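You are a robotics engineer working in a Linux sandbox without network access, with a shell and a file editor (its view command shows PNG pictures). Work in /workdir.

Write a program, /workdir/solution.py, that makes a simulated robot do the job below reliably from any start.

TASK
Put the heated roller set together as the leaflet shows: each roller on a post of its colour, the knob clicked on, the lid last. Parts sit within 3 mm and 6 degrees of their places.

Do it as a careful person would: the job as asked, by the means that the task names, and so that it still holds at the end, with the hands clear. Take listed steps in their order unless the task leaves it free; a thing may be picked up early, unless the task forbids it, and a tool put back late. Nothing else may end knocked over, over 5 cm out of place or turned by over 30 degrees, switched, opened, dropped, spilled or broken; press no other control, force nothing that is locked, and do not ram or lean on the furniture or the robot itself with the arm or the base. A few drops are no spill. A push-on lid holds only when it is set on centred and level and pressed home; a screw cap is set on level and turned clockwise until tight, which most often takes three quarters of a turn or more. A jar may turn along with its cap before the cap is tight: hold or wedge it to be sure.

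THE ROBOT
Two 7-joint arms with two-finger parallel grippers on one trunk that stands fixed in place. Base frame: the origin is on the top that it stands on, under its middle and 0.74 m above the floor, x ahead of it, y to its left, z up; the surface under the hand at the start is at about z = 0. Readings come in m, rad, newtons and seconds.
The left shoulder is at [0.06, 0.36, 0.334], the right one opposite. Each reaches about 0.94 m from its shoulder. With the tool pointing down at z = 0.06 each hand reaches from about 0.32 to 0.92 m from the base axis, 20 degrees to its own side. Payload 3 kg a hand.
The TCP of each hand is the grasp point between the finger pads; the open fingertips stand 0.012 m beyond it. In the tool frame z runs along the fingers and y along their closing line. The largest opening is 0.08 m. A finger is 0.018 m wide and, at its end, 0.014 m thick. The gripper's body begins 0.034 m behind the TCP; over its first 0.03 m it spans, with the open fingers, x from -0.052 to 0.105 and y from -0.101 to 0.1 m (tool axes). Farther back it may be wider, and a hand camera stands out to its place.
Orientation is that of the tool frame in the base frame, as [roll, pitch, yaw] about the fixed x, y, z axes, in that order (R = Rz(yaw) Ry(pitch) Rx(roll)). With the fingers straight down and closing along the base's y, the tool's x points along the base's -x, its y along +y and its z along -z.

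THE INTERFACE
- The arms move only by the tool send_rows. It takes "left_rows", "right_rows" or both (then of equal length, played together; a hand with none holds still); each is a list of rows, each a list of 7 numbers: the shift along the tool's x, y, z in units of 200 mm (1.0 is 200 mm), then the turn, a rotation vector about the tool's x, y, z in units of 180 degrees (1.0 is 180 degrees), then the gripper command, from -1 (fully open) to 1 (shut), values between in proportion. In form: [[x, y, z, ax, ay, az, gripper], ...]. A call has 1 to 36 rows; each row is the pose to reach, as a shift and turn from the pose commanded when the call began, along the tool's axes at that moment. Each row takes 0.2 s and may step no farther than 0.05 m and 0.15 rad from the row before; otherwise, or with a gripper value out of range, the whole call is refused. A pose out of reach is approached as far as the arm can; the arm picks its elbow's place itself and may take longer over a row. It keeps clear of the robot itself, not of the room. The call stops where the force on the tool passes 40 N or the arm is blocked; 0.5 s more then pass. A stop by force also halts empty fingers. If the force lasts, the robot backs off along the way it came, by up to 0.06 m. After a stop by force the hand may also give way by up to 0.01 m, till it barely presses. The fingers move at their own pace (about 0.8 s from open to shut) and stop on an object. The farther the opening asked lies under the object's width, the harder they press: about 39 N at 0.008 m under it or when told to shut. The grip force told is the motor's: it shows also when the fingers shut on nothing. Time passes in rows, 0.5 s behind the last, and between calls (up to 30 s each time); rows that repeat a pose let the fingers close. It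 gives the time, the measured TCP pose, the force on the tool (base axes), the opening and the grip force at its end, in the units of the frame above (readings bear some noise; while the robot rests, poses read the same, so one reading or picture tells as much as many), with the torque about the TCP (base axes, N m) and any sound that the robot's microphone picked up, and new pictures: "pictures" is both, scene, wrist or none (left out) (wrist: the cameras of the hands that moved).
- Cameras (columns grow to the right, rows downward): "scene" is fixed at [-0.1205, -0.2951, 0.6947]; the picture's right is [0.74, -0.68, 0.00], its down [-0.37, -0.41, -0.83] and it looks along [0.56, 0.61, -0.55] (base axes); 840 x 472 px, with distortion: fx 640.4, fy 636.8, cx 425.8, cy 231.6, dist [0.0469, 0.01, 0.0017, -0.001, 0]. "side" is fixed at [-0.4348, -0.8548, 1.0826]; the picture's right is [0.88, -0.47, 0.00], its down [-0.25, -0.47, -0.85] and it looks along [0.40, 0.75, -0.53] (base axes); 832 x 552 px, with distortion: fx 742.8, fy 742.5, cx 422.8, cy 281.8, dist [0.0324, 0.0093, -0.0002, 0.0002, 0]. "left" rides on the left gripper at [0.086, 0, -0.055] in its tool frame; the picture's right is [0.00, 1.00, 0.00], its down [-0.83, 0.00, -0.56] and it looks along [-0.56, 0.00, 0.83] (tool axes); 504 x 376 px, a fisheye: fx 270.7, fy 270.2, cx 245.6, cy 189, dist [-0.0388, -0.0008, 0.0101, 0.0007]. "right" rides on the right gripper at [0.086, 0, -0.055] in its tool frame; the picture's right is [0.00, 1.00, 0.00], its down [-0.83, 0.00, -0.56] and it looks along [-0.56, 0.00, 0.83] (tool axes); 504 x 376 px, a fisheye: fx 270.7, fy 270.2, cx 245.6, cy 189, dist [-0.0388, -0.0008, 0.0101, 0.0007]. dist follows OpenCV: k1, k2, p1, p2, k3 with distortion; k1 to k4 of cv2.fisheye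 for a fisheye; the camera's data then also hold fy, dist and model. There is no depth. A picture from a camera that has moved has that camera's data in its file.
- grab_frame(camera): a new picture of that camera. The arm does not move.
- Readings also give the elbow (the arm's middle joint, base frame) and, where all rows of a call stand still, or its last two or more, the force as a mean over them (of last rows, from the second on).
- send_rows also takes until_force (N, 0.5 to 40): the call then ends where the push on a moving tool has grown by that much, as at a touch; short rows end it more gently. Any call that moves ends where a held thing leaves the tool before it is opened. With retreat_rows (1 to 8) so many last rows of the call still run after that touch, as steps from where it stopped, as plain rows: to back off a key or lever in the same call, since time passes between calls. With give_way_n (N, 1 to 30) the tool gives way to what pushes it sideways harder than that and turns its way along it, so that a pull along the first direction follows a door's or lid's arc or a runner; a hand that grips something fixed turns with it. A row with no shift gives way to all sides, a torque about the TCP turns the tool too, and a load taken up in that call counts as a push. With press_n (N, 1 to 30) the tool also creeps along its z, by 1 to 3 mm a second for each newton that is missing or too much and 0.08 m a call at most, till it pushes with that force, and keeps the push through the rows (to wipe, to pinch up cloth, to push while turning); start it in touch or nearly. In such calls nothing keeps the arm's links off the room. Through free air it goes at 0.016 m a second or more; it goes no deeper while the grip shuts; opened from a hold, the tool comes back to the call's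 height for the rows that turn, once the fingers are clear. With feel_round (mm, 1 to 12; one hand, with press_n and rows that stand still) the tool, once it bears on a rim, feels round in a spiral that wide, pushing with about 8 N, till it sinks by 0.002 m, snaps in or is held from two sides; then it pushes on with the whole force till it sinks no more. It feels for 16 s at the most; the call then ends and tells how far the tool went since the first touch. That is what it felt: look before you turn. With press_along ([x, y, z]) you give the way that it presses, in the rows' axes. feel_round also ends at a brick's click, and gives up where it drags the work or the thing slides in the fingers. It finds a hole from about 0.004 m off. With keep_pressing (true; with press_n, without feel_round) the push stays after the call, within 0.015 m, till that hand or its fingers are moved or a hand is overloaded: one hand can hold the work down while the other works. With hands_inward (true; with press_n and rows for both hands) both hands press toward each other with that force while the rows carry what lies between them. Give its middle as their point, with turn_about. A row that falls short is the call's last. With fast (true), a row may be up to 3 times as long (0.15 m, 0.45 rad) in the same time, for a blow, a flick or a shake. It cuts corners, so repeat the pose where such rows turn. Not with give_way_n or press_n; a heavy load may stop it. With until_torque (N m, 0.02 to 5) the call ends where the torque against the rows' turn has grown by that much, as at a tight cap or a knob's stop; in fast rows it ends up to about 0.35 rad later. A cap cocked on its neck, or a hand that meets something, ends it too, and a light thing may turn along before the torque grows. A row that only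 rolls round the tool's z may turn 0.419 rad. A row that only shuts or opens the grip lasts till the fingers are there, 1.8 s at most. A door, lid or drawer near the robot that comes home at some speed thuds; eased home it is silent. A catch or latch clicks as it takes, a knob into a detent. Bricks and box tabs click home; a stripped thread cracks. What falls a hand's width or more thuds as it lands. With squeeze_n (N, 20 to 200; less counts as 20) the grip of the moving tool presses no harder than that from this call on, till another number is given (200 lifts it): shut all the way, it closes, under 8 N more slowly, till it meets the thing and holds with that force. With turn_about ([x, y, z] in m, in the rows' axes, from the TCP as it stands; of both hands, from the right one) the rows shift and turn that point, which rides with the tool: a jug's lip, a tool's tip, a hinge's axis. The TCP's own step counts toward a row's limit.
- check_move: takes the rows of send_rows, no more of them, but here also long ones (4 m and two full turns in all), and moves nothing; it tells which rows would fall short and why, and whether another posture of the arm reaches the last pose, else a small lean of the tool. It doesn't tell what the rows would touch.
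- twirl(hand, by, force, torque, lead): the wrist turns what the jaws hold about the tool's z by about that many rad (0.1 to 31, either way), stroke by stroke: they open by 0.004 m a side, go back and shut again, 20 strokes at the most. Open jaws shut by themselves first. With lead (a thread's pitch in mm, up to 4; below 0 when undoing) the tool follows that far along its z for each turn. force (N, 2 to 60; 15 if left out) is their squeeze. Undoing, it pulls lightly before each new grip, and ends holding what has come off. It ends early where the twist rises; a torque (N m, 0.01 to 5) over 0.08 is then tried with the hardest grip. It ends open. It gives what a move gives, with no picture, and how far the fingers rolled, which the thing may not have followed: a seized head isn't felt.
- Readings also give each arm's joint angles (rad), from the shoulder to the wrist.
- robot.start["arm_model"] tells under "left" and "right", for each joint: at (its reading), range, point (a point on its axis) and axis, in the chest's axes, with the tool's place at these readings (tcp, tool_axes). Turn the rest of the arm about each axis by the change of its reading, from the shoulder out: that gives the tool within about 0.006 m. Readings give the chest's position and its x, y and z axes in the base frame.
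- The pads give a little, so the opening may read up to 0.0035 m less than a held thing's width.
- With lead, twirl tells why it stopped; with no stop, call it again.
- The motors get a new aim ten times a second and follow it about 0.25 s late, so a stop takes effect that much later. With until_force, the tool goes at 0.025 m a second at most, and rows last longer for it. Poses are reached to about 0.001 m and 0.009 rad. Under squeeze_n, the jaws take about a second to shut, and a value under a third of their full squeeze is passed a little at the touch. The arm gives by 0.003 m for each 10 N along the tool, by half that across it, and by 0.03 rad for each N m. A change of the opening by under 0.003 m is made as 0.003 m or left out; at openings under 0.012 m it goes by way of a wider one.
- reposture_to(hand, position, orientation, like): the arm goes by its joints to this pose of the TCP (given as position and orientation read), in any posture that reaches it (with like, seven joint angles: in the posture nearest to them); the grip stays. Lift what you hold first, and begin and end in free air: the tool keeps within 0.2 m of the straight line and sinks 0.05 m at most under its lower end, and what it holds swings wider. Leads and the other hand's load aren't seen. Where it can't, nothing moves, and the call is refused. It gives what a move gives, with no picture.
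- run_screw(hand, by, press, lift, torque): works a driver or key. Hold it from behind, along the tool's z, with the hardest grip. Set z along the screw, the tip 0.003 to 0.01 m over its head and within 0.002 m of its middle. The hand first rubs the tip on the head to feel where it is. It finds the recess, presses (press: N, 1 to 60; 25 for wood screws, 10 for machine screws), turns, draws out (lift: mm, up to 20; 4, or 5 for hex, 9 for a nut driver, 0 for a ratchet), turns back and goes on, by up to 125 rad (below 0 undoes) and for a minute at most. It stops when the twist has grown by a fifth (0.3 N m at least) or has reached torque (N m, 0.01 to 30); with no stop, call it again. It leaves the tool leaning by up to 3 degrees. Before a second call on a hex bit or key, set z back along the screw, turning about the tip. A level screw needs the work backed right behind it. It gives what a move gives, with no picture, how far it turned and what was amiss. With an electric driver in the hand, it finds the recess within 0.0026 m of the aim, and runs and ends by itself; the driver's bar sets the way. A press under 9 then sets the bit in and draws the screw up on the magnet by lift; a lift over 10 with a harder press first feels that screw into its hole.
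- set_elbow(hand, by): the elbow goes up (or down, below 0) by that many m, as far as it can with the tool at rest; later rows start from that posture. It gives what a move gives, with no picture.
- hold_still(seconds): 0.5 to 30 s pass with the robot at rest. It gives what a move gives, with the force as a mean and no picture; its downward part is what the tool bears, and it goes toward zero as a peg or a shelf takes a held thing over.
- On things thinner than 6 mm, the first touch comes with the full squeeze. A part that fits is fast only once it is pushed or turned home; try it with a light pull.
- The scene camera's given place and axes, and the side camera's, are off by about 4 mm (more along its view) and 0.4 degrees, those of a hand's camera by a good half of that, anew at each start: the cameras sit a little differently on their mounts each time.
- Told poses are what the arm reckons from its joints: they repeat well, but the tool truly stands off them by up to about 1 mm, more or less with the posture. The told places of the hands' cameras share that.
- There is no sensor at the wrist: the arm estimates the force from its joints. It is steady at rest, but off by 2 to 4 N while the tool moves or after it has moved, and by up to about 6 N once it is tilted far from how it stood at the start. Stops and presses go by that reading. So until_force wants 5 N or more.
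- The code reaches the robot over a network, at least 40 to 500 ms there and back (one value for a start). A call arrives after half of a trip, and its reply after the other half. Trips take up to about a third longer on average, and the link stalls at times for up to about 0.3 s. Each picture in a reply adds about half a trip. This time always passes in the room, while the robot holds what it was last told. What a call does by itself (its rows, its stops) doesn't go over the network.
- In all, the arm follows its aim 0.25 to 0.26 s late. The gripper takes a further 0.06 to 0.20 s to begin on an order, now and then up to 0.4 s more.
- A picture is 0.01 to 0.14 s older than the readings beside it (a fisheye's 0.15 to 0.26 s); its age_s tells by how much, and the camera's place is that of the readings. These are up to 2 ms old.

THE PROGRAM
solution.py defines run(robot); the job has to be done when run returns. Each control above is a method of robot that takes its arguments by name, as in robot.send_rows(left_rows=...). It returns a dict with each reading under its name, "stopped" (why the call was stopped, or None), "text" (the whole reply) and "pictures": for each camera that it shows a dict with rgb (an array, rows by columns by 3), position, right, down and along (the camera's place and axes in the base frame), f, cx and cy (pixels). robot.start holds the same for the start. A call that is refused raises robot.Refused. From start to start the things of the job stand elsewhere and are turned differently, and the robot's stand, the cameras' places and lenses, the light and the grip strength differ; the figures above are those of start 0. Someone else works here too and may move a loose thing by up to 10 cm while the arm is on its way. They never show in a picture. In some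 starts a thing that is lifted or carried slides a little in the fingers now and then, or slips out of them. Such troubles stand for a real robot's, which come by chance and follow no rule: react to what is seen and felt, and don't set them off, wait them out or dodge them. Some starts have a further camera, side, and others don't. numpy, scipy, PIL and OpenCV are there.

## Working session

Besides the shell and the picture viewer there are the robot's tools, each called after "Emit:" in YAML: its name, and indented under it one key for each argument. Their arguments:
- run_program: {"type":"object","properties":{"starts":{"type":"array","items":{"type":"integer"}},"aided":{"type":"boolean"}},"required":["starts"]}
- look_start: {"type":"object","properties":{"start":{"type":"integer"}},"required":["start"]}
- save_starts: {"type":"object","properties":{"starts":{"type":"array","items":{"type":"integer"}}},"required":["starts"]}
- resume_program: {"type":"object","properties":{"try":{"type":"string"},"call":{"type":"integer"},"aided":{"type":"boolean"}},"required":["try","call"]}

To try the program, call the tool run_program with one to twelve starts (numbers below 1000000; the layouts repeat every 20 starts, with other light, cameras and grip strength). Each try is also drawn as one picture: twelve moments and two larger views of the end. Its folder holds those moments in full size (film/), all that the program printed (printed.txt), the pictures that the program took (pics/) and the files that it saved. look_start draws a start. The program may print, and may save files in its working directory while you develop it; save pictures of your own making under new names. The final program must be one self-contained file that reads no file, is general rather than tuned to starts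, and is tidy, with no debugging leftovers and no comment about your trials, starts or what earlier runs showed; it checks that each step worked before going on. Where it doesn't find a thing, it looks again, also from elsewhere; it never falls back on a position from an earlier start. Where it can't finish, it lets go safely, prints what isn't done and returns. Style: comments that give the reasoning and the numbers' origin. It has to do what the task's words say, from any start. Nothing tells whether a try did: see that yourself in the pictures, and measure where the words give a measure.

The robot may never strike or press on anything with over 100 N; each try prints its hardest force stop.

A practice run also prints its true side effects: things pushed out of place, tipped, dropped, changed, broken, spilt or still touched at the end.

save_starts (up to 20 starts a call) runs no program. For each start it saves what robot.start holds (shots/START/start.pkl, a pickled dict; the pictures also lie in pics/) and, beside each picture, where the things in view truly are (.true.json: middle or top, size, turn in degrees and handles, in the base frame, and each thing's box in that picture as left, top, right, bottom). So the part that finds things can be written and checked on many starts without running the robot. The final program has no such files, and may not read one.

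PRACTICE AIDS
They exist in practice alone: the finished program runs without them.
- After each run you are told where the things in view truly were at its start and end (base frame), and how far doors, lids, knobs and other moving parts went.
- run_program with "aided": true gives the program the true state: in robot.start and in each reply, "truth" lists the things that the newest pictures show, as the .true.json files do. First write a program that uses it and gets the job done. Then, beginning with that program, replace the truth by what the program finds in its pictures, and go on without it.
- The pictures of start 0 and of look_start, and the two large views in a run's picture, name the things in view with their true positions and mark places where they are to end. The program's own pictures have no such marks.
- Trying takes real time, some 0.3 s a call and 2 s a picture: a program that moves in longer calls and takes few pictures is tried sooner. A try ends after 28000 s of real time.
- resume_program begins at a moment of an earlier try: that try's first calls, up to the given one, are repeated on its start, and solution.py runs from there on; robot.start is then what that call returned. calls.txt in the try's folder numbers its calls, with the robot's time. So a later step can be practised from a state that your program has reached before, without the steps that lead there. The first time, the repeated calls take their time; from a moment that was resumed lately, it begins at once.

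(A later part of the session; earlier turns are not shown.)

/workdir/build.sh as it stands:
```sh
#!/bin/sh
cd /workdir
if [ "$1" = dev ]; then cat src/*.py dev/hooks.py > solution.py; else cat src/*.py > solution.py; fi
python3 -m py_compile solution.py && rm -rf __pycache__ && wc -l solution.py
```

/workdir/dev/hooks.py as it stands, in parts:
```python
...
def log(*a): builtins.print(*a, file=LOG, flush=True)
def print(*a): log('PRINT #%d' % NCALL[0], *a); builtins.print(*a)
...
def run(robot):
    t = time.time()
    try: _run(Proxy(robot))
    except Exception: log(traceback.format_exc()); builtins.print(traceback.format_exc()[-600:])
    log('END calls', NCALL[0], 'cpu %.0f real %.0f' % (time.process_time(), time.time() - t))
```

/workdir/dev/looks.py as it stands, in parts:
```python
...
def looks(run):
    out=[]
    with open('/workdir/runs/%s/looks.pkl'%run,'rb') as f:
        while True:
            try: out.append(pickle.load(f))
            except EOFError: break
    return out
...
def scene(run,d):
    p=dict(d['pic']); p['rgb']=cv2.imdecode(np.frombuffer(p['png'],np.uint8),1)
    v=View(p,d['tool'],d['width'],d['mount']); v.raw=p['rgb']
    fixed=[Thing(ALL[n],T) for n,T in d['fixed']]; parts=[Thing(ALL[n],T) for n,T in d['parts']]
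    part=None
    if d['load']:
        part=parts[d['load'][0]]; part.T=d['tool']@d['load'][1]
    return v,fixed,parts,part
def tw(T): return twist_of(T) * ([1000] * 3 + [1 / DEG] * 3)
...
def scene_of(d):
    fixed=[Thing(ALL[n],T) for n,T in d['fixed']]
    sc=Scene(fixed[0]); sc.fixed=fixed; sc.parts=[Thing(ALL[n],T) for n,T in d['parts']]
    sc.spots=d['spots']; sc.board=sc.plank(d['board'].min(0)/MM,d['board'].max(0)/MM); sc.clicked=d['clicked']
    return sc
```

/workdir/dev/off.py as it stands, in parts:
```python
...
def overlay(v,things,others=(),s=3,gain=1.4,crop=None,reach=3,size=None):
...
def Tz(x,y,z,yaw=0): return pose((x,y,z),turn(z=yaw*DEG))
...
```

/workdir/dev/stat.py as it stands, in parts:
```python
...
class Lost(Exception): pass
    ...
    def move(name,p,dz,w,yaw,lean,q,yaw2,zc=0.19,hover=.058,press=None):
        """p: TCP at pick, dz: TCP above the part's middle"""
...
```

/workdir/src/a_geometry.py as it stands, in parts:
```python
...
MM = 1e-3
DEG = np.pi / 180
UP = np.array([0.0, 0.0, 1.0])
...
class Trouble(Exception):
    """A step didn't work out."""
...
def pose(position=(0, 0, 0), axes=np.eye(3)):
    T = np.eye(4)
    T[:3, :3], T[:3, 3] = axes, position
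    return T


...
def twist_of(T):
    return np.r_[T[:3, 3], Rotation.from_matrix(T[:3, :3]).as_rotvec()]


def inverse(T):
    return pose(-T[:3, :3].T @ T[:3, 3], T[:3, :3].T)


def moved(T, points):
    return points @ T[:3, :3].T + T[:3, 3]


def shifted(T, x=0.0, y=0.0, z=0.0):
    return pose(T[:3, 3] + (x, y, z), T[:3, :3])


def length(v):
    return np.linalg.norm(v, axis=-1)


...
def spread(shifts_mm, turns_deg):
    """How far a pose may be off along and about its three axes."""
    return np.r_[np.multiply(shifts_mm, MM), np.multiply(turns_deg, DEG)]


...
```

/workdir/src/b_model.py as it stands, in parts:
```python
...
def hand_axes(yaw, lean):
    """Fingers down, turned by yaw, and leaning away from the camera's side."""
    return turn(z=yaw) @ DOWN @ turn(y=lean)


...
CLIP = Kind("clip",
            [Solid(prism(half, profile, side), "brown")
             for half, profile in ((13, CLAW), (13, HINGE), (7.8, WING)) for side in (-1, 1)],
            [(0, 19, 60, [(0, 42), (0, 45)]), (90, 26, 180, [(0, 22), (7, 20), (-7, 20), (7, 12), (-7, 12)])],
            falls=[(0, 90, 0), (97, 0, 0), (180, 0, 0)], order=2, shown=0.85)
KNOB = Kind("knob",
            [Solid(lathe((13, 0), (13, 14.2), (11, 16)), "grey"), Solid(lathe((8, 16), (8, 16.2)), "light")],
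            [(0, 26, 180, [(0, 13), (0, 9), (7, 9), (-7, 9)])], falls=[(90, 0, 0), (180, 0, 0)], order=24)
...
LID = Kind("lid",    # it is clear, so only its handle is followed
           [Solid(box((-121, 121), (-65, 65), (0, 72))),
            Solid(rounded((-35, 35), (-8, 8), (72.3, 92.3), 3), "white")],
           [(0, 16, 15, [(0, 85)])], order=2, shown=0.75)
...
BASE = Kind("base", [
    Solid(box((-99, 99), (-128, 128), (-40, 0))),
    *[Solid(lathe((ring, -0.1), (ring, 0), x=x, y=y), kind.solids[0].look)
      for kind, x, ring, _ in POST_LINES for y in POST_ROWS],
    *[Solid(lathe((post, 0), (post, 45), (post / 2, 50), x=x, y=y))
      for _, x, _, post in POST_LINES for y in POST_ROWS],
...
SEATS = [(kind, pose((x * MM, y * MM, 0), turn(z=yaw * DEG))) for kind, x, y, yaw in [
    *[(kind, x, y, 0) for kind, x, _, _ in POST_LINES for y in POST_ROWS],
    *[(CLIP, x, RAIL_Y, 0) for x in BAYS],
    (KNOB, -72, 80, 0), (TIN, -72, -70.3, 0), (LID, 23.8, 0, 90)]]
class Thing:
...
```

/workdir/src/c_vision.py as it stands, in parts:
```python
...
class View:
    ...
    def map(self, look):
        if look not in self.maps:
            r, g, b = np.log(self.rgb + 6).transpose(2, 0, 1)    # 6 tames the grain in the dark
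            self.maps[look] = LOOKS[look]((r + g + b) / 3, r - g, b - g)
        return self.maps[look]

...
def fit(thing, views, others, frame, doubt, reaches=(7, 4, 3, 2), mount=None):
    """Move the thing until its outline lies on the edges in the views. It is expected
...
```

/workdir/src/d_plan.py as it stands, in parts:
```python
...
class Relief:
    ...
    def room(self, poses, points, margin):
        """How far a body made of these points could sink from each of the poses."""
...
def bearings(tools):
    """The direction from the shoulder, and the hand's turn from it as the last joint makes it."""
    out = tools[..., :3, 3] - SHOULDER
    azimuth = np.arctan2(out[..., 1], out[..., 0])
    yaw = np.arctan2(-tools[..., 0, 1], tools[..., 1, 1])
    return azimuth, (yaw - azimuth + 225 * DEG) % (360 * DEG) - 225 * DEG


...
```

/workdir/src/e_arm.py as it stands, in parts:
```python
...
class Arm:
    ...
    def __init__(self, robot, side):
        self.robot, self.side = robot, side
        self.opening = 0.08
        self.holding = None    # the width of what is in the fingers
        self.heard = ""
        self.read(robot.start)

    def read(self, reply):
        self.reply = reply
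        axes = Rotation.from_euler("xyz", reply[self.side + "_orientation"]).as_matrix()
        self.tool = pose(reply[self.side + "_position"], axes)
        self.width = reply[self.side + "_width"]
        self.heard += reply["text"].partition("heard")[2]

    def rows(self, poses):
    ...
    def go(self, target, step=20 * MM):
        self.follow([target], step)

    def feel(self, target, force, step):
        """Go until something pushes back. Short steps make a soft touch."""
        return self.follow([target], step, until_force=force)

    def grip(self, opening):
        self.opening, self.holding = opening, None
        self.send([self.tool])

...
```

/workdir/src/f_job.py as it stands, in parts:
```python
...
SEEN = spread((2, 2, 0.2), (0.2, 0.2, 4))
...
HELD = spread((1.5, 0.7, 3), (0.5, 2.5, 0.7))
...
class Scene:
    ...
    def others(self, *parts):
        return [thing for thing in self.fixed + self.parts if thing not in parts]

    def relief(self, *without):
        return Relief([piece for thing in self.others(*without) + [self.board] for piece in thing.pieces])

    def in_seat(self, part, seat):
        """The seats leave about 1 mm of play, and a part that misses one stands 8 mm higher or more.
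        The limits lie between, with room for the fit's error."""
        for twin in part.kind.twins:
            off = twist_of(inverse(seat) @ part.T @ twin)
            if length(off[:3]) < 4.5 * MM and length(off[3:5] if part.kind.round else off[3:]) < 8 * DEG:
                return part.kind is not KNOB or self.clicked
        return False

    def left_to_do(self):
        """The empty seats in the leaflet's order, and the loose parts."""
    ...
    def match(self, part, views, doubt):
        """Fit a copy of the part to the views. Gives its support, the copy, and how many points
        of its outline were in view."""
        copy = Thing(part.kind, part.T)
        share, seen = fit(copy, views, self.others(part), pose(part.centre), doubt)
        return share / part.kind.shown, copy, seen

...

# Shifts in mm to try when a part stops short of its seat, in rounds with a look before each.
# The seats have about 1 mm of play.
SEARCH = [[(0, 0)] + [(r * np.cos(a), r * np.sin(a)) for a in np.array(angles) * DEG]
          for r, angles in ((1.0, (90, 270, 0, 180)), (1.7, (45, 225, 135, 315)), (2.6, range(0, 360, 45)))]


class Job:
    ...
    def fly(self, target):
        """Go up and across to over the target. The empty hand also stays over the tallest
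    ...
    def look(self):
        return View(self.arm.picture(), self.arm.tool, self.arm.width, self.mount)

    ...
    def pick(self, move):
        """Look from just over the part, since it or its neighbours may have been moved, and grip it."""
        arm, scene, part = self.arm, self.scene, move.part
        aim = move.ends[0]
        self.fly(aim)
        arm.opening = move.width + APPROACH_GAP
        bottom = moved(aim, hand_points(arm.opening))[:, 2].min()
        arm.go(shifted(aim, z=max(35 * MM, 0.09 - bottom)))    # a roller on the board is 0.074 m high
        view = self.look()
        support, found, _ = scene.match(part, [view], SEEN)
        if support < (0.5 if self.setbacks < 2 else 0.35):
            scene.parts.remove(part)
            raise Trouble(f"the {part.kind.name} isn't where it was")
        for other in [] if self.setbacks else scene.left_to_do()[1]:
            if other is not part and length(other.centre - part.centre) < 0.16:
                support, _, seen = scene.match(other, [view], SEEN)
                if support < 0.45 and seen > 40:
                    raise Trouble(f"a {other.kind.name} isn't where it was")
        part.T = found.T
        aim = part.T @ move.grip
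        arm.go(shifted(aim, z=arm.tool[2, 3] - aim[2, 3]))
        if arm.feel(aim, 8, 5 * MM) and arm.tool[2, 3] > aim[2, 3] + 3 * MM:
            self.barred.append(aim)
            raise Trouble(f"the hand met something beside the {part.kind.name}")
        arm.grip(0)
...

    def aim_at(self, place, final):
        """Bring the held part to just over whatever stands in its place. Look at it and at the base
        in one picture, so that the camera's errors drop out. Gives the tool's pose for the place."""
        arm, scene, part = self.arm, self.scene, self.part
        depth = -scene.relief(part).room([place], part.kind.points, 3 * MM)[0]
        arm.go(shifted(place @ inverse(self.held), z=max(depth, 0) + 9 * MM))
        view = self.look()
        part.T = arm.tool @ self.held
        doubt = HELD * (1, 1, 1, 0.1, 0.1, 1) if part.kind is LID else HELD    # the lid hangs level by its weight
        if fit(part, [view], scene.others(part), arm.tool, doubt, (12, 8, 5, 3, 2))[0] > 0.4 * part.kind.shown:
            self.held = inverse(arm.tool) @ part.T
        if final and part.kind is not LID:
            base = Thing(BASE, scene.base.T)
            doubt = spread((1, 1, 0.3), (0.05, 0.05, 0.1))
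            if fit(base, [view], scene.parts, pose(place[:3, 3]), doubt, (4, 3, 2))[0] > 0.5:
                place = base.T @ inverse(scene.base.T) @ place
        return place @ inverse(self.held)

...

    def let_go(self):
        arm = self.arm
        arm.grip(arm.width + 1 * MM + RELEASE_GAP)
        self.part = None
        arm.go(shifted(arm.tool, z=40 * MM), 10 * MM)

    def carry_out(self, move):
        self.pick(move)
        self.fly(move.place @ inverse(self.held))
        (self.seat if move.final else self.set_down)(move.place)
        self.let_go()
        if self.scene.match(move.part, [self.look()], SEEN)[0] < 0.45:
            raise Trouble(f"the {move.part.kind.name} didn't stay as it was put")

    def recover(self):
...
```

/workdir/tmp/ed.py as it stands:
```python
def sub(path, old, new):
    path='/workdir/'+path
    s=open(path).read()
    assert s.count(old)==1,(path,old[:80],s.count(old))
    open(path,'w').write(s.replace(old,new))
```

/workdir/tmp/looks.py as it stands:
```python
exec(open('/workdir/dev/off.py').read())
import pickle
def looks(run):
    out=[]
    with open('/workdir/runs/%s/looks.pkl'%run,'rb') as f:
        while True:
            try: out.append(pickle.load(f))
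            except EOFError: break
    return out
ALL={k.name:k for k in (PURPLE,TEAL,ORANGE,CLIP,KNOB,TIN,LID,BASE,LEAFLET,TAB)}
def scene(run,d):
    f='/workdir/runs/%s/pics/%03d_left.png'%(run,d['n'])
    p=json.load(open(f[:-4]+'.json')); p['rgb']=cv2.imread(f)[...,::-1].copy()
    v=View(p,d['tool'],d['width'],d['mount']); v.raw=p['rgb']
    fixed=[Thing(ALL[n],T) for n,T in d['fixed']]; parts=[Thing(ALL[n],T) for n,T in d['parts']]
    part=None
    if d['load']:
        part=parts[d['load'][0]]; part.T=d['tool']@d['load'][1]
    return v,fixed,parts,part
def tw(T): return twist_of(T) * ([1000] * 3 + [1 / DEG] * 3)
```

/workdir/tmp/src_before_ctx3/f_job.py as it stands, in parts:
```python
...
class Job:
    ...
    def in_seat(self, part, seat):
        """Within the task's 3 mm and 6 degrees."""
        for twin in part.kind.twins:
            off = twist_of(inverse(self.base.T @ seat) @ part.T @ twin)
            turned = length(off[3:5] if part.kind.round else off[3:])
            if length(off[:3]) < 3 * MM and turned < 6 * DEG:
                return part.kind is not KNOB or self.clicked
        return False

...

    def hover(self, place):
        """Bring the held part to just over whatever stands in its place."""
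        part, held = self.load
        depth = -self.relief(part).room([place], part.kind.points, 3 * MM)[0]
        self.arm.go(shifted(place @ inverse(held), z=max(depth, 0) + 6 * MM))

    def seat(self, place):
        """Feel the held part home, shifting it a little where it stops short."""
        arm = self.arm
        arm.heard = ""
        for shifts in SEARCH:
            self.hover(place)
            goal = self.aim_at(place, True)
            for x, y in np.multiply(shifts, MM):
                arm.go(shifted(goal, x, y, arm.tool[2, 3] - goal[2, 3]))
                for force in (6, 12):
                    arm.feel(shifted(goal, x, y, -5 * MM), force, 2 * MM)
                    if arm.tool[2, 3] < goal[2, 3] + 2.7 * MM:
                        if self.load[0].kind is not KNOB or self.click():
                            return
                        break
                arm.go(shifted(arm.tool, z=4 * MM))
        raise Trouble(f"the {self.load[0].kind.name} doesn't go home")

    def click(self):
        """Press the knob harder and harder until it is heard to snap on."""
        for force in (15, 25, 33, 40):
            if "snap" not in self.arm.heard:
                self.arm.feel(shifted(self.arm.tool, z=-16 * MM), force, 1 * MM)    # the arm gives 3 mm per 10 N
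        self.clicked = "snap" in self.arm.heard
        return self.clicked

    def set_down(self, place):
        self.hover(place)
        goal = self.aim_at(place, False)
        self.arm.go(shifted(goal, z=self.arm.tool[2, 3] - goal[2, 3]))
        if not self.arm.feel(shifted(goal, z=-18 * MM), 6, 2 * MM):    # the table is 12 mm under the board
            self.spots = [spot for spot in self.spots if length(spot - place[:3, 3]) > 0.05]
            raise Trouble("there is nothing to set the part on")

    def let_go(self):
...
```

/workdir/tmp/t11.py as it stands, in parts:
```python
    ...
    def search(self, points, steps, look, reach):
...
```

```bash
cd /workdir && for s in 32 33 35; do awk '/^MOVE.*knob/{p=1} /^MOVE.*tin/{p=0} p' runs/020_start$s/log.txt | grep -E "until_force': (6|14|15|25|34|40)|fit knob" | cut -c1-150; done
cat > dev/digest.py <<'E'
import sys,re
for run in sys.argv[1:]:
    print('==',run); cur=None
    def flush():
        if cur and (cur['n']>1 or cur['low'] or cur['slide'] or '-v' in sys.argv): print('  ',cur['t'],'| touches',cur['n'],*cur['low'],*cur['slide'])
    if run=='-v': continue
    for l in open('/workdir/runs/%s/log.txt'%run):
        if l.startswith('MOVE'):
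            flush(); cur=dict(t=' '.join(l.split())[5:112],n=0,low=[],slide=[],k=l.split()[2],fits=0)
        elif l.startswith(('PRINT','CHECK','STOPPED','Trace','END')) or l.startswith('PARTS False'): flush(); cur=None; print(l.strip()[:170])
        elif cur:
            if re.search(r"until_force': (6|14)}.*STOP",l): cur['n']+=1
            if re.search(r"until_force': 8}.*STOP",l): cur['low'].append('TOUCH-ON-PICK')
            m=re.match(r' +fit (\w+)(?: roller)? ([\d.]+) (\d+) at .* by \[(.*)\]',l)
            if m:
                by=[float(x) for x in m[4].split()]
                if float(m[2])<.6 and int(m[3])>25: cur['low'].append('%s:%s/%s'%(m[1],m[2],m[3]))
                if m[1]==cur['k'] and int(m[3])>25 and (max(map(abs,by[:3]))>2.5 or max(map(abs,by[3:5]))>2.5): cur['slide'].append('by'+str(by))
E
python3 dev/digest.py 020_start32 020_start33 020_start34 020_start35
```

```text
    fit knob 1.03 88 at [220.1 765.2  12.8] by [-0.3  0.1 -0.   0.   0.  -0.3]
    fit knob 0.69 85 at [328.8 575.7  71. ] by [-0.2  0.3 -0.6 -0.1 -0.2  0. ]
  #359 t693 n12 [326.4 576.3  74.6] err [0.  0.5 6.6] w24.8 F [-0.6 -1.1  0.4] {'until_force': 6} STOP 
  #360 t695 n21 [326.4 576.4  74.4] err [ 0.   0.1 19.8] w24.8 F [-0.3 -1.9  1.1] {'until_force': 15} STOP 
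  #361 t697 n21 [326.5 576.4  74.5] err [ 0.1  0.  20.1] w24.8 F [-0.4 -0.6 -0.4] {'until_force': 25} STOP 
  #362 t700 n20 [326.4 575.5  69.5] err [-0.1 -0.9 15. ] w24.8 F [-0.5 -1.5  0.8] {'until_force': 34} STOP : snap
    fit knob 0.82 100 at [327.5 575.1  53.3] by [-0.7  0.2 -0.1  0.  -0.  -0.3]
    fit knob 1.03 89 at [219.9 765.   11.3] by [0.2 0.1 0.  0.  0.  0.3]
    fit knob 0.65 89 at [326.4 575.2  69.3] by [ 0.8 -0.1 -0.9 -0.1  0.   0. ]
  #356 t751 n12 [326.3 575.9  73.2] err [-0.1  0.2  6.7] w24.5 F [-0.5  0.3 -1. ] {'until_force': 6} STOP 
  #357 t753 n21 [326.4 576.3  73.3] err [ 0.1  0.4 20.1] w24.5 F [-1.5  0.1  0.2] {'until_force': 15} STOP 
  #358 t755 n20 [326.2 576.4  73.5] err [-0.2  0.1 20.2] w24.5 F [-1.3 -0.1 -0.8] {'until_force': 25} STOP 
  #359 t758 n21 [325.6 575.7  71.2] err [-0.6 -0.7 17.7] w24.5 F [-4.5 -2.1  1.6] {'until_force': 34} STOP : snap
    fit knob 0.80 103 at [327.  574.6  51.7] by [-0.4 -0.2 -0.   0.   0.   0.2]
    fit knob 0.99 91 at [220.4 764.8  12.6] by [-0.2 -0.1  0.  -0.  -0.   0. ]
    fit knob 0.57 90 at [328.1 575.5  69.9] by [ 0.3  0.1 -0.2 -0.1  0.2  0.1]
  #374 t852 n12 [327.2 575.3  75.4] err [-0.  -0.3  6.1] w24.8 F [0.8 0.1 1.4] {'until_force': 6} STOP 
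  #375 t854 n21 [327.4 575.7  75.6] err [ 0.2  0.4 20.2] w24.8 F [0.8 0.3 1.2] {'until_force': 15} STOP 
  #376 t857 n20 [326.8 575.3  73.8] err [-0.6 -0.4 18.2] w24.8 F [-1.1  0.6  1.4] {'until_force': 25} STOP : snap
    fit knob 0.77 102 at [328.  574.8  52.8] by [-0.3 -0.3 -0.   0.   0.   0. ]
== 020_start32
   #278 clip [242. 470. 37.] yaw 92 lean 40 -> [398. 237. 38.] yaw -30 lean 40 STAGE cost 16.7 w19 tcp [ 3. 0. | touches 1 by[-0.9, 0.0, 2.4, -0.0, -6.5, -0.0] by[-3.0, 1.6, -0.0, -0.0, 0.0, -0.8]
   #295 clip [398. 237. 35.] yaw -30 lean -0 -> [409. 400. 77.] yaw -0 lean -0 final cost 1.5 w19 tcp [ 0. 0.  | touches 1 by[-3.1, 1.9, -0.0, -0.0, 0.0, 0.9]
PRINT #431 The set is together.
END calls 431 cpu 105 real 943
== 020_start33
   #275 clip [240. 469. 34.] yaw 91 lean 36 -> [398. 237. 36.] yaw -30 lean 35 STAGE cost 16.3 w19 tcp [ 5. 0. | touches 1 by[-0.9, -1.0, 3.3, 0.4, -7.5, 0.1] by[-3.7, 1.9, 0.0, 0.0, 0.0, -0.7]
PRINT #428 The set is together.
END calls 428 cpu 169 real 1124
== 020_start34
   #82 purple roller [226. 182. 45.] yaw -65 lean 25 -> [465. 447. 85.] yaw -60 lean 25 final cost 3.3 w35 tcp | touches 0 purple:0.07/138
PRINT #86 Setback: the purple roller isn't where it was
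   #293 clip [242. 470. 37.] yaw 94 lean 40 -> [398. 237. 37.] yaw -30 lean 40 STAGE cost 17.1 w19 tcp [ 3. 0. | touches 1 by[-1.3, 0.1, 2.7, -0.0, -6.6, 0.0] by[-3.0, 2.3, -0.0, -0.0, -0.0, -1.7]
   #310 clip [398. 237. 35.] yaw -30 lean 0 -> [410. 400. 77.] yaw -0 lean -0 final cost 1.5 w19 tcp [ 0. 0. 5 | touches 1 by[-3.2, 1.8, -0.0, 0.0, -0.0, -1.0]
   #360 knob [221. 765. 22.] yaw -1 lean -15 -> [328. 575. 62.] yaw -30 lean -15 final cost 3.4 w26 tcp [-2. 0 | touches 1 knob:0.56/85
PRINT #444 The set is together.
END calls 444 cpu 107 real 973
== 020_start35
PARTS False 41.0s 11
   #259 clip [241. 530. 36.] yaw 91 lean 30 -> [398. 237. 37.] yaw -30 lean 30 STAGE cost 12.8 w19 tcp [ 2. 0. | touches 1 clip:0.53/62
   #292 clip [241. 470. 36.] yaw 91 lean 40 -> [398. 237. 37.] yaw -30 lean 40 STAGE cost 16.5 w19 tcp [ 3. 0. | touches 1 by[-1.0, -0.0, 2.6, -0.0, -6.2, 0.0] by[-3.1, 2.1, 0.0, -0.0, -0.0, 0.2]
   #308 clip [398. 237. 34.] yaw -30 lean -0 -> [410. 400. 77.] yaw -0 lean -0 final cost 1.5 w19 tcp [ 0. 0.  | touches 1 by[-2.9, 1.7, -0.0, 0.1, -0.0, -0.6]
   #361 knob [221. 765. 21.] yaw -2 lean -15 -> [328. 575. 61.] yaw -30 lean -15 final cost 3.4 w26 tcp [-2. 0 | touches 1 knob:0.57/90
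PRINT #446 The set is together.
END calls 446 cpu 119 real 1096
```

```bash
cd /workdir && cat > tmp/t_held.py <<'E'
exec(open('/workdir/dev/looks.py').read())
ims=[]
for run,after in (('020_start32',278),('020_start35',292),('020_start35',259)):
    d=next(d for d in looks(run) if d['n']>after and d['stage']=='aim_at')
    v,fixed,parts,part=scene(run,d); oth=fixed+[p for p in parts if p is not part]; T0=part.T
    ims.append(overlay(v,[part],oth,s=5,crop=part.centre,size=300,gain=2))
    for reaches in ((3,2),(7,4,3,2),(12,8,5,3,2)):
        part.T=T0; r=fit(part,[v],oth,v.tool,HELD,reaches); print(run,reaches,r,tw(inverse(v.tool)@part.T@inverse(T0)@v.tool))
    ims.append(overlay(v,[part],oth,s=5,crop=moved(T0,CLIP.centre),size=300,gain=2))
cv2.imwrite('tmp/a.png',np.vstack([np.hstack(ims[0::2]),np.hstack(ims[1::2])]))
E
python3 tmp/t_held.py
```

```text
020_start32 (3, 2) (np.float64(0.43243243243243246), 37) [-0.47  0.04  0.12  0.02  0.06  0.  ]
020_start32 (7, 4, 3, 2) (np.float64(0.75), 32) [-0.89  0.1   2.36 -0.03 -6.47 -0.05]
020_start32 (12, 8, 5, 3, 2) (np.float64(0.8125), 32) [-0.89  0.02  2.44 -0.02 -6.47 -0.03]
020_start35 (3, 2) (np.float64(0.6875), 48) [-0.9   0.16  0.69 -0.03  0.02  0.01]
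020_start35 (7, 4, 3, 2) (np.float64(0.8055555555555556), 36) [-0.95  0.01  2.57 -0.01 -6.28  0.03]
020_start35 (12, 8, 5, 3, 2) (np.float64(0.7027027027027027), 37) [-0.96 -0.    2.57 -0.01 -6.21  0.03]
020_start35 (3, 2) (np.float64(0.7575757575757576), 66) [-0.25  0.43 -0.38 -0.24 -0.47 -0.07]
020_start35 (7, 4, 3, 2) (np.float64(0.765625), 64) [-0.04  0.52 -0.51 -0.19 -0.59  0.06]
020_start35 (12, 8, 5, 3, 2) (np.float64(0.7538461538461538), 65) [-0.11  0.48 -0.48 -0.2  -0.57 -0.01]
```

View /workdir/tmp/a.png

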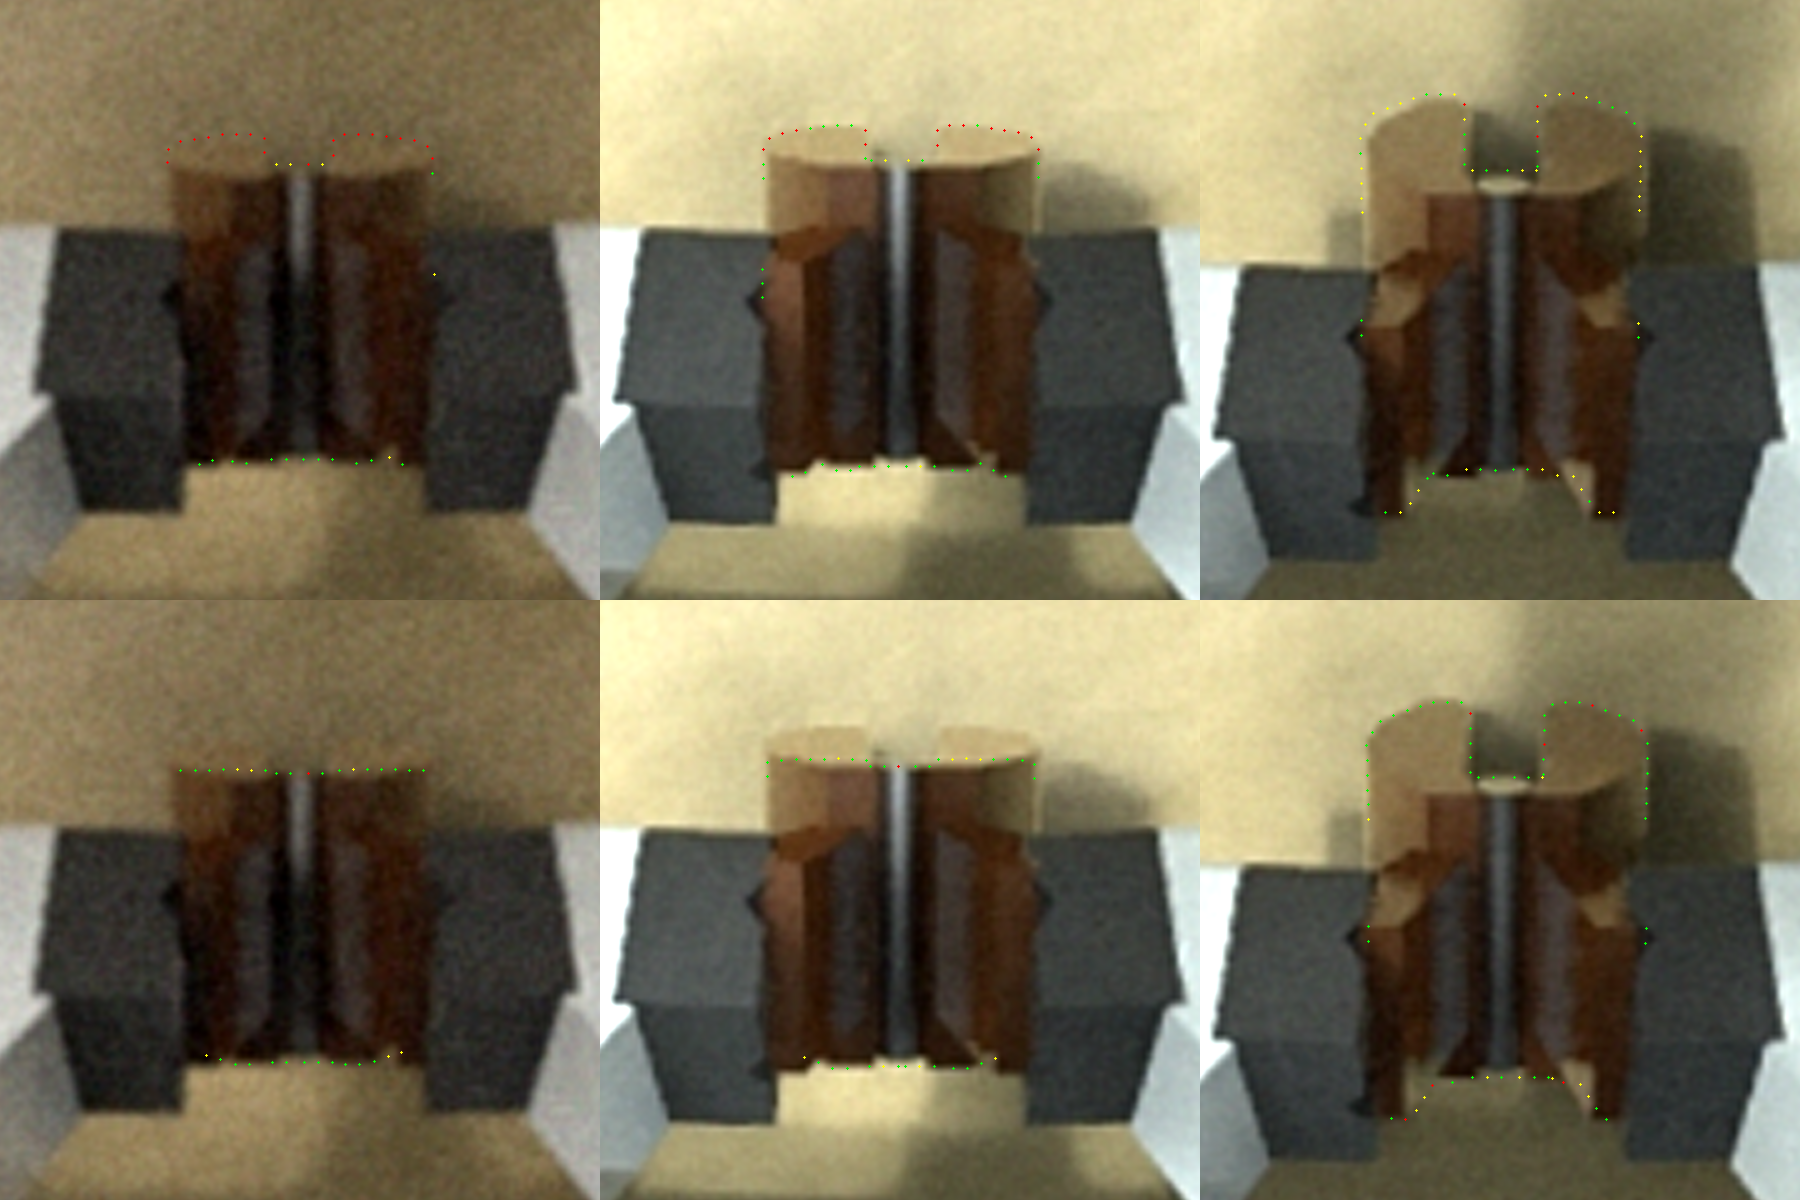

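```bash
cd /workdir && cat > tmp/t_chk.py <<'E'
exec(open('/workdir/dev/looks.py').read())
TRUE=Tz(.4,.495,.052)
ims=[]
for run in sys.argv[1:]:
    D=looks(run); d=D[-1]; sc=scene_of(d); out={}
    for p in sc.parts:
        off=min((twist_of(inverse(sc.base.T@s)@p.T@w) for k,s in SEATS if k is p.kind for w in p.kind.twins),key=lambda v:length(v[:3])+.01*length(v[3:]))
        out.setdefault(p.kind.name[:6],[]).append((off[0]*1000,off[1]*1000,off[5]/DEG))
    print(run,'survey',*['%s %s'%(k,np.abs(v).max(0).round(1)) for k,v in out.items()])
    out={}
    for i,d in enumerate(D):
        if d['stage']=='carry_out':
            sc=scene_of(d); v=scene(run,d)[0]; p=sc.parts[D[i-1]['load'][0]]
            if p in sc.left_to_do()[1]: continue
            s,q,n=sc.match(p,[v],SEEN); off=twist_of(inverse(p.T)@q.T)
            out.setdefault(p.kind.name[:6],[]).append((off[0]*1000,off[1]*1000,off[5]/DEG*(not p.kind.round),1-s))
    print('   after release',*['%s %s'%(k,np.abs(v).max(0).round(1)) for k,v in out.items()])
D=looks(sys.argv[1]); 
for d in [d for d in D if d['stage']=='aim_at'][12:16]:
    v,fixed,parts,part=scene(sys.argv[1],d); ims.append(overlay(v,[],s=3,crop=[.42,.40,.07],size=230,gain=2))
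cv2.imwrite('tmp/a.png',np.hstack([overlay(scene(sys.argv[1],D[k])[0],[],s=4,crop=[.42,.40,.07],size=300,gain=2) for k in (4,5)]+ims[:1]*0))
E
python3 tmp/t_chk.py 020_start32 020_start33 020_start34 020_start35
```

```text
020_start32 survey purple [0.8 0.7 0.6] teal r [0.8 0.6 0.1] orange [0.1 0.4 0.5] tin [0.5 0.4 0.5] lid [0. 0. 0.] clip [0.6 0.7 1.1] knob [0.3 0.1 0.1]
   after release purple [0.7 1.1 0.  0.1] teal r [0.8 0.8 0.  0. ] orange [0.4 0.6 0.  0.1] clip [1.8 0.4 2.6 0.1] knob [0.7 0.2 0.  0.2] tin [1.  0.1 0.7 0. ] lid [0.1 0.5 0.2 0.2]
020_start33 survey purple [0.6 0.5 0.5] teal r [0.3 0.5 0.4] orange [0.5 0.6 0.2] tin [1.1 0.7 0.2] lid [0. 0. 0.] clip [0.7 0.7 1.4] knob [0.3 0.5 0.3]
   after release purple [0.6 0.5 0.  0.1] teal r [0.4 0.7 0.  0.1] orange [0.2 0.5 0.  0.1] clip [1.5 0.2 1.8 0.1] knob [0.1 0.5 0.  0.2] tin [0.9 0.2 1.6 0.1] lid [0.8 0.5 0.3 0.1]
020_start34 survey purple [0.4 0.5 0.7] teal r [0.7 0.5 0.3] orange [0.4 0.6 0.6] tin [0.4 0.7 1.1] lid [0. 0. 0.] clip [0.6 0.9 0.7] knob [0.1 0.1 0.3]
   after release purple [0.6 0.8 0.  0.1] teal r [0.8 1.1 0.  0.1] orange [0.7 0.5 0.  0.1] clip [2.2 0.7 1.3 0.2] knob [0.  0.  0.  0.2] tin [0.8 0.5 0.2 0. ] lid [0.5 0.5 0.  0.1]
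020_start35 survey purple [0.6 0.5 0.2] teal r [0.3 0.8 0.5] orange [0.4 0.8 0.4] tin [0.6 0.9 0.4] clip [0.7 0.5 1. ] knob [0.2 0.3 0.1] lid [0. 0. 0.]
   after release purple [0.7 1.2 0.  0. ] teal r [0.6 0.3 0.  0. ] orange [0.9 0.3 0.  0.1] clip [1.6 0.5 0.7 0.1] knob [0.2 0.4 0.  0.2] tin [0.6 0.5 2.  0. ] lid [0.4 0.5 0.  0.2]
```

View /workdir/tmp/a.png

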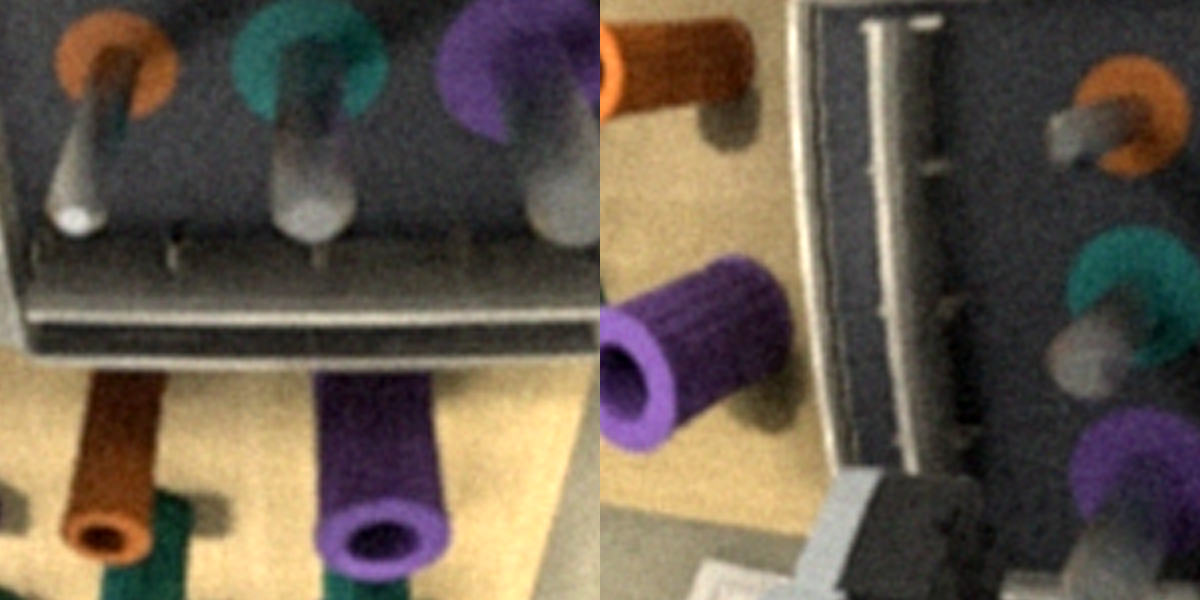

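```bash
cd /workdir && python3 - <<'E'
import sys; sys.path.insert(0,'/workdir/tmp')
from ed import sub
F='src/f_job.py'
sub(F,'''        """The seats leave about 1 mm of play, and a part that misses one stands 8 mm higher or more.
        The limits lie between, with room for the fit's error."""
''','''        """Within the task's 3 mm and 6 degrees."""
''')
sub(F,'''< 4.5 * MM and length(off[3:5] if part.kind.round else off[3:]) < 8 * DEG:''','''< 3 * MM and length(off[3:5] if part.kind.round else off[3:]) < 6 * DEG:''')
s=open(F).read()
a=s.index('    def aim_at(self'); b=s.index('    def let_go(self')
s=s[:a]+'''    def hover(self, place):
        """Bring the held part to over whatever stands in its place, high enough for one that has slid."""
        depth = -self.scene.relief(self.part).room([place], self.part.kind.points, 3 * MM)[0]
        self.arm.go(shifted(place @ inverse(self.held), z=max(depth, 0) + 10 * MM))

    def aim_at(self, place):
        """Look at the held part and at the base in one picture, so that the camera's errors
        drop out. Gives the tool's pose with the part at its place."""
        arm, scene, part = self.arm, self.scene, self.part
        view = self.look()
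        part.T = arm.tool @ self.held
        doubt = HELD * (1, 1, 1, 0.1, 0.1, 1) if part.kind is LID else HELD    # the lid hangs level by its weight
        if fit(part, [view], scene.others(part), arm.tool, doubt, (12, 8, 5, 3, 2))[0] > 0.4 * part.kind.shown:
            self.held = inverse(arm.tool) @ part.T
        base = Thing(BASE, scene.base.T)
        doubt = spread((1, 1, 0.3), (0.05, 0.05, 0.1))
        if fit(base, [view], scene.parts, pose(place[:3, 3]), doubt, (4, 3, 2))[0] > 0.5:
            place = base.T @ inverse(scene.base.T) @ place
        return place @ inverse(self.held)

    def seat(self, place):
        """Feel the held part home, shifting it a little where it stops short."""
        arm = self.arm
        for limit, shifts in SEARCH:
            self.hover(place)
            goal = self.aim_at(place)
            for x, y in np.multiply(shifts, MM):
                arm.go(shifted(goal, x, y, arm.tool[2, 3] - goal[2, 3]))
                for force in (6, 14):
                    arm.feel(shifted(goal, x, y, -5 * MM), force, 2 * MM)
                    if arm.tool[2, 3] < goal[2, 3] + limit * MM:
                        self.part.T = place
                        return
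                arm.go(shifted(arm.tool, z=4 * MM))
        self.barred.append(goal)
        raise Trouble(f"the {self.part.kind.name} doesn't go home")

    def click(self, knob):
        """Press the knob until it is heard to snap on, with the shut fingertips since it would slide in
        the grip. The palm lies along the row of rollers. A stop comes late, so longer steps press
        harder than the 40 N that can be asked for; up to 45 N may be needed."""
        arm = self.arm
        top = moved(knob.T, (KNOB.corners[:, 2].max() + 12 * MM) * UP)    # the tips stand 12 mm beyond the TCP
        top = min((pose(top, self.scene.base.T[:3, :3] @ hand_axes(yaw, 0)) for yaw in (0, np.pi)),
                  key=lambda T: abs(bearings(T)[1]))
        self.fly(top)
        arm.grip(0)
        arm.go(shifted(top, z=10 * MM))
        for force, step in ((15, 2), (25, 1), (34, 1), (40, 1.5), (40, 3)):
            arm.feel(shifted(top, z=-20 * MM), force, step * MM)
            if arm.clicked:
                break
        arm.go(shifted(arm.tool, z=40 * MM), 10 * MM)

    def set_down(self, place):
        arm, scene = self.arm, self.scene
        self.hover(place)
        goal = place @ inverse(self.held)
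        touched = arm.feel(shifted(goal, z=-18 * MM), 6, 2 * MM)    # the table is 12 mm under the board
        if not touched or arm.tool[2, 3] > goal[2, 3] + 8 * MM:
            scene.spots = [spot for spot in scene.spots if length(spot - place[:3, 3]) > 0.05]
            raise Trouble(f"the {self.part.kind.name} can't stand there")
        # A touch that comes early means that the part has slid down in the fingers.
        self.part.T = shifted(place, z=min(arm.tool[2, 3] - goal[2, 3] + 1 * MM, 0))

'''+s[b:]
open(F,'w').write(s)
sub(F,'''        self.pick(move)
        self.fly(move.place @ inverse(self.held))
        (self.seat if move.final else self.set_down)(move.place)
        self.let_go()
        if self.scene.match(move.part, [self.look()], SEEN)[0] < 0.45:
            raise Trouble(f"the {move.part.kind.name} didn't stay as it was put")
''','''        arm, scene, part = self.arm, self.scene, move.part
        self.pick(move)
        self.fly(move.place @ inverse(self.held))
        arm.clicked = False
        (self.seat if move.final else self.set_down)(move.place)
        self.let_go()
        if move.final and part.kind is KNOB:
            if not arm.clicked:
                self.click(part)
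            scene.clicked = arm.clicked
            if not arm.clicked:
                raise Trouble("the knob doesn't click on")
        if scene.match(part, [self.look()], SEEN)[0] < 0.45:
            raise Trouble(f"the {part.kind.name} didn't stay as it was put")
''')
sub(F,'''# Shifts in mm to try when a part stops short of its seat, in rounds with a look before each.
# The seats have about 1 mm of play.
SEARCH = [[(0, 0)] + [(r * np.cos(a), r * np.sin(a)) for a in np.array(angles) * DEG]
          for r, angles in ((1.0, (90, 270, 0, 180)), (1.7, (45, 225, 135, 315)), (2.6, range(0, 360, 45)))]
''','''# Rounds of seating a part, with a look before each: how far short of its seat it may stop, and the
# shifts to try if it stops sooner, in mm. The seats have about 1 mm of play and rims of 6 mm or more.
SEARCH = [(limit, [(0, 0)] + [(r * np.cos(a), r * np.sin(a)) for a in np.array(angles) * DEG])
          for limit, r, angles in ((3, 1.0, (90, 270, 0, 180)), (4, 1.7, (45, 225, 135, 315)),
                                   (4, 2.6, range(0, 360, 45)))]
''')
sub('src/e_arm.py','''        self.heard = ""
''','''        self.clicked = False   # something was heard to snap home
''')
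sub('src/e_arm.py','''        self.heard += reply["text"].partition("heard")[2]
''','''        sounds = reply["text"].partition("heard")[2]
        self.clicked |= "snap" in sounds or "click" in sounds
''')
sub('dev/hooks.py',"    t = time.time()\n    try: _run","    t = time.time(); import os; log('CWD', os.getcwd(), robot.start['pictures']['left']['f'])\n    try: _run")
E
./build.sh dev
```

```text
1351 solution.py
```

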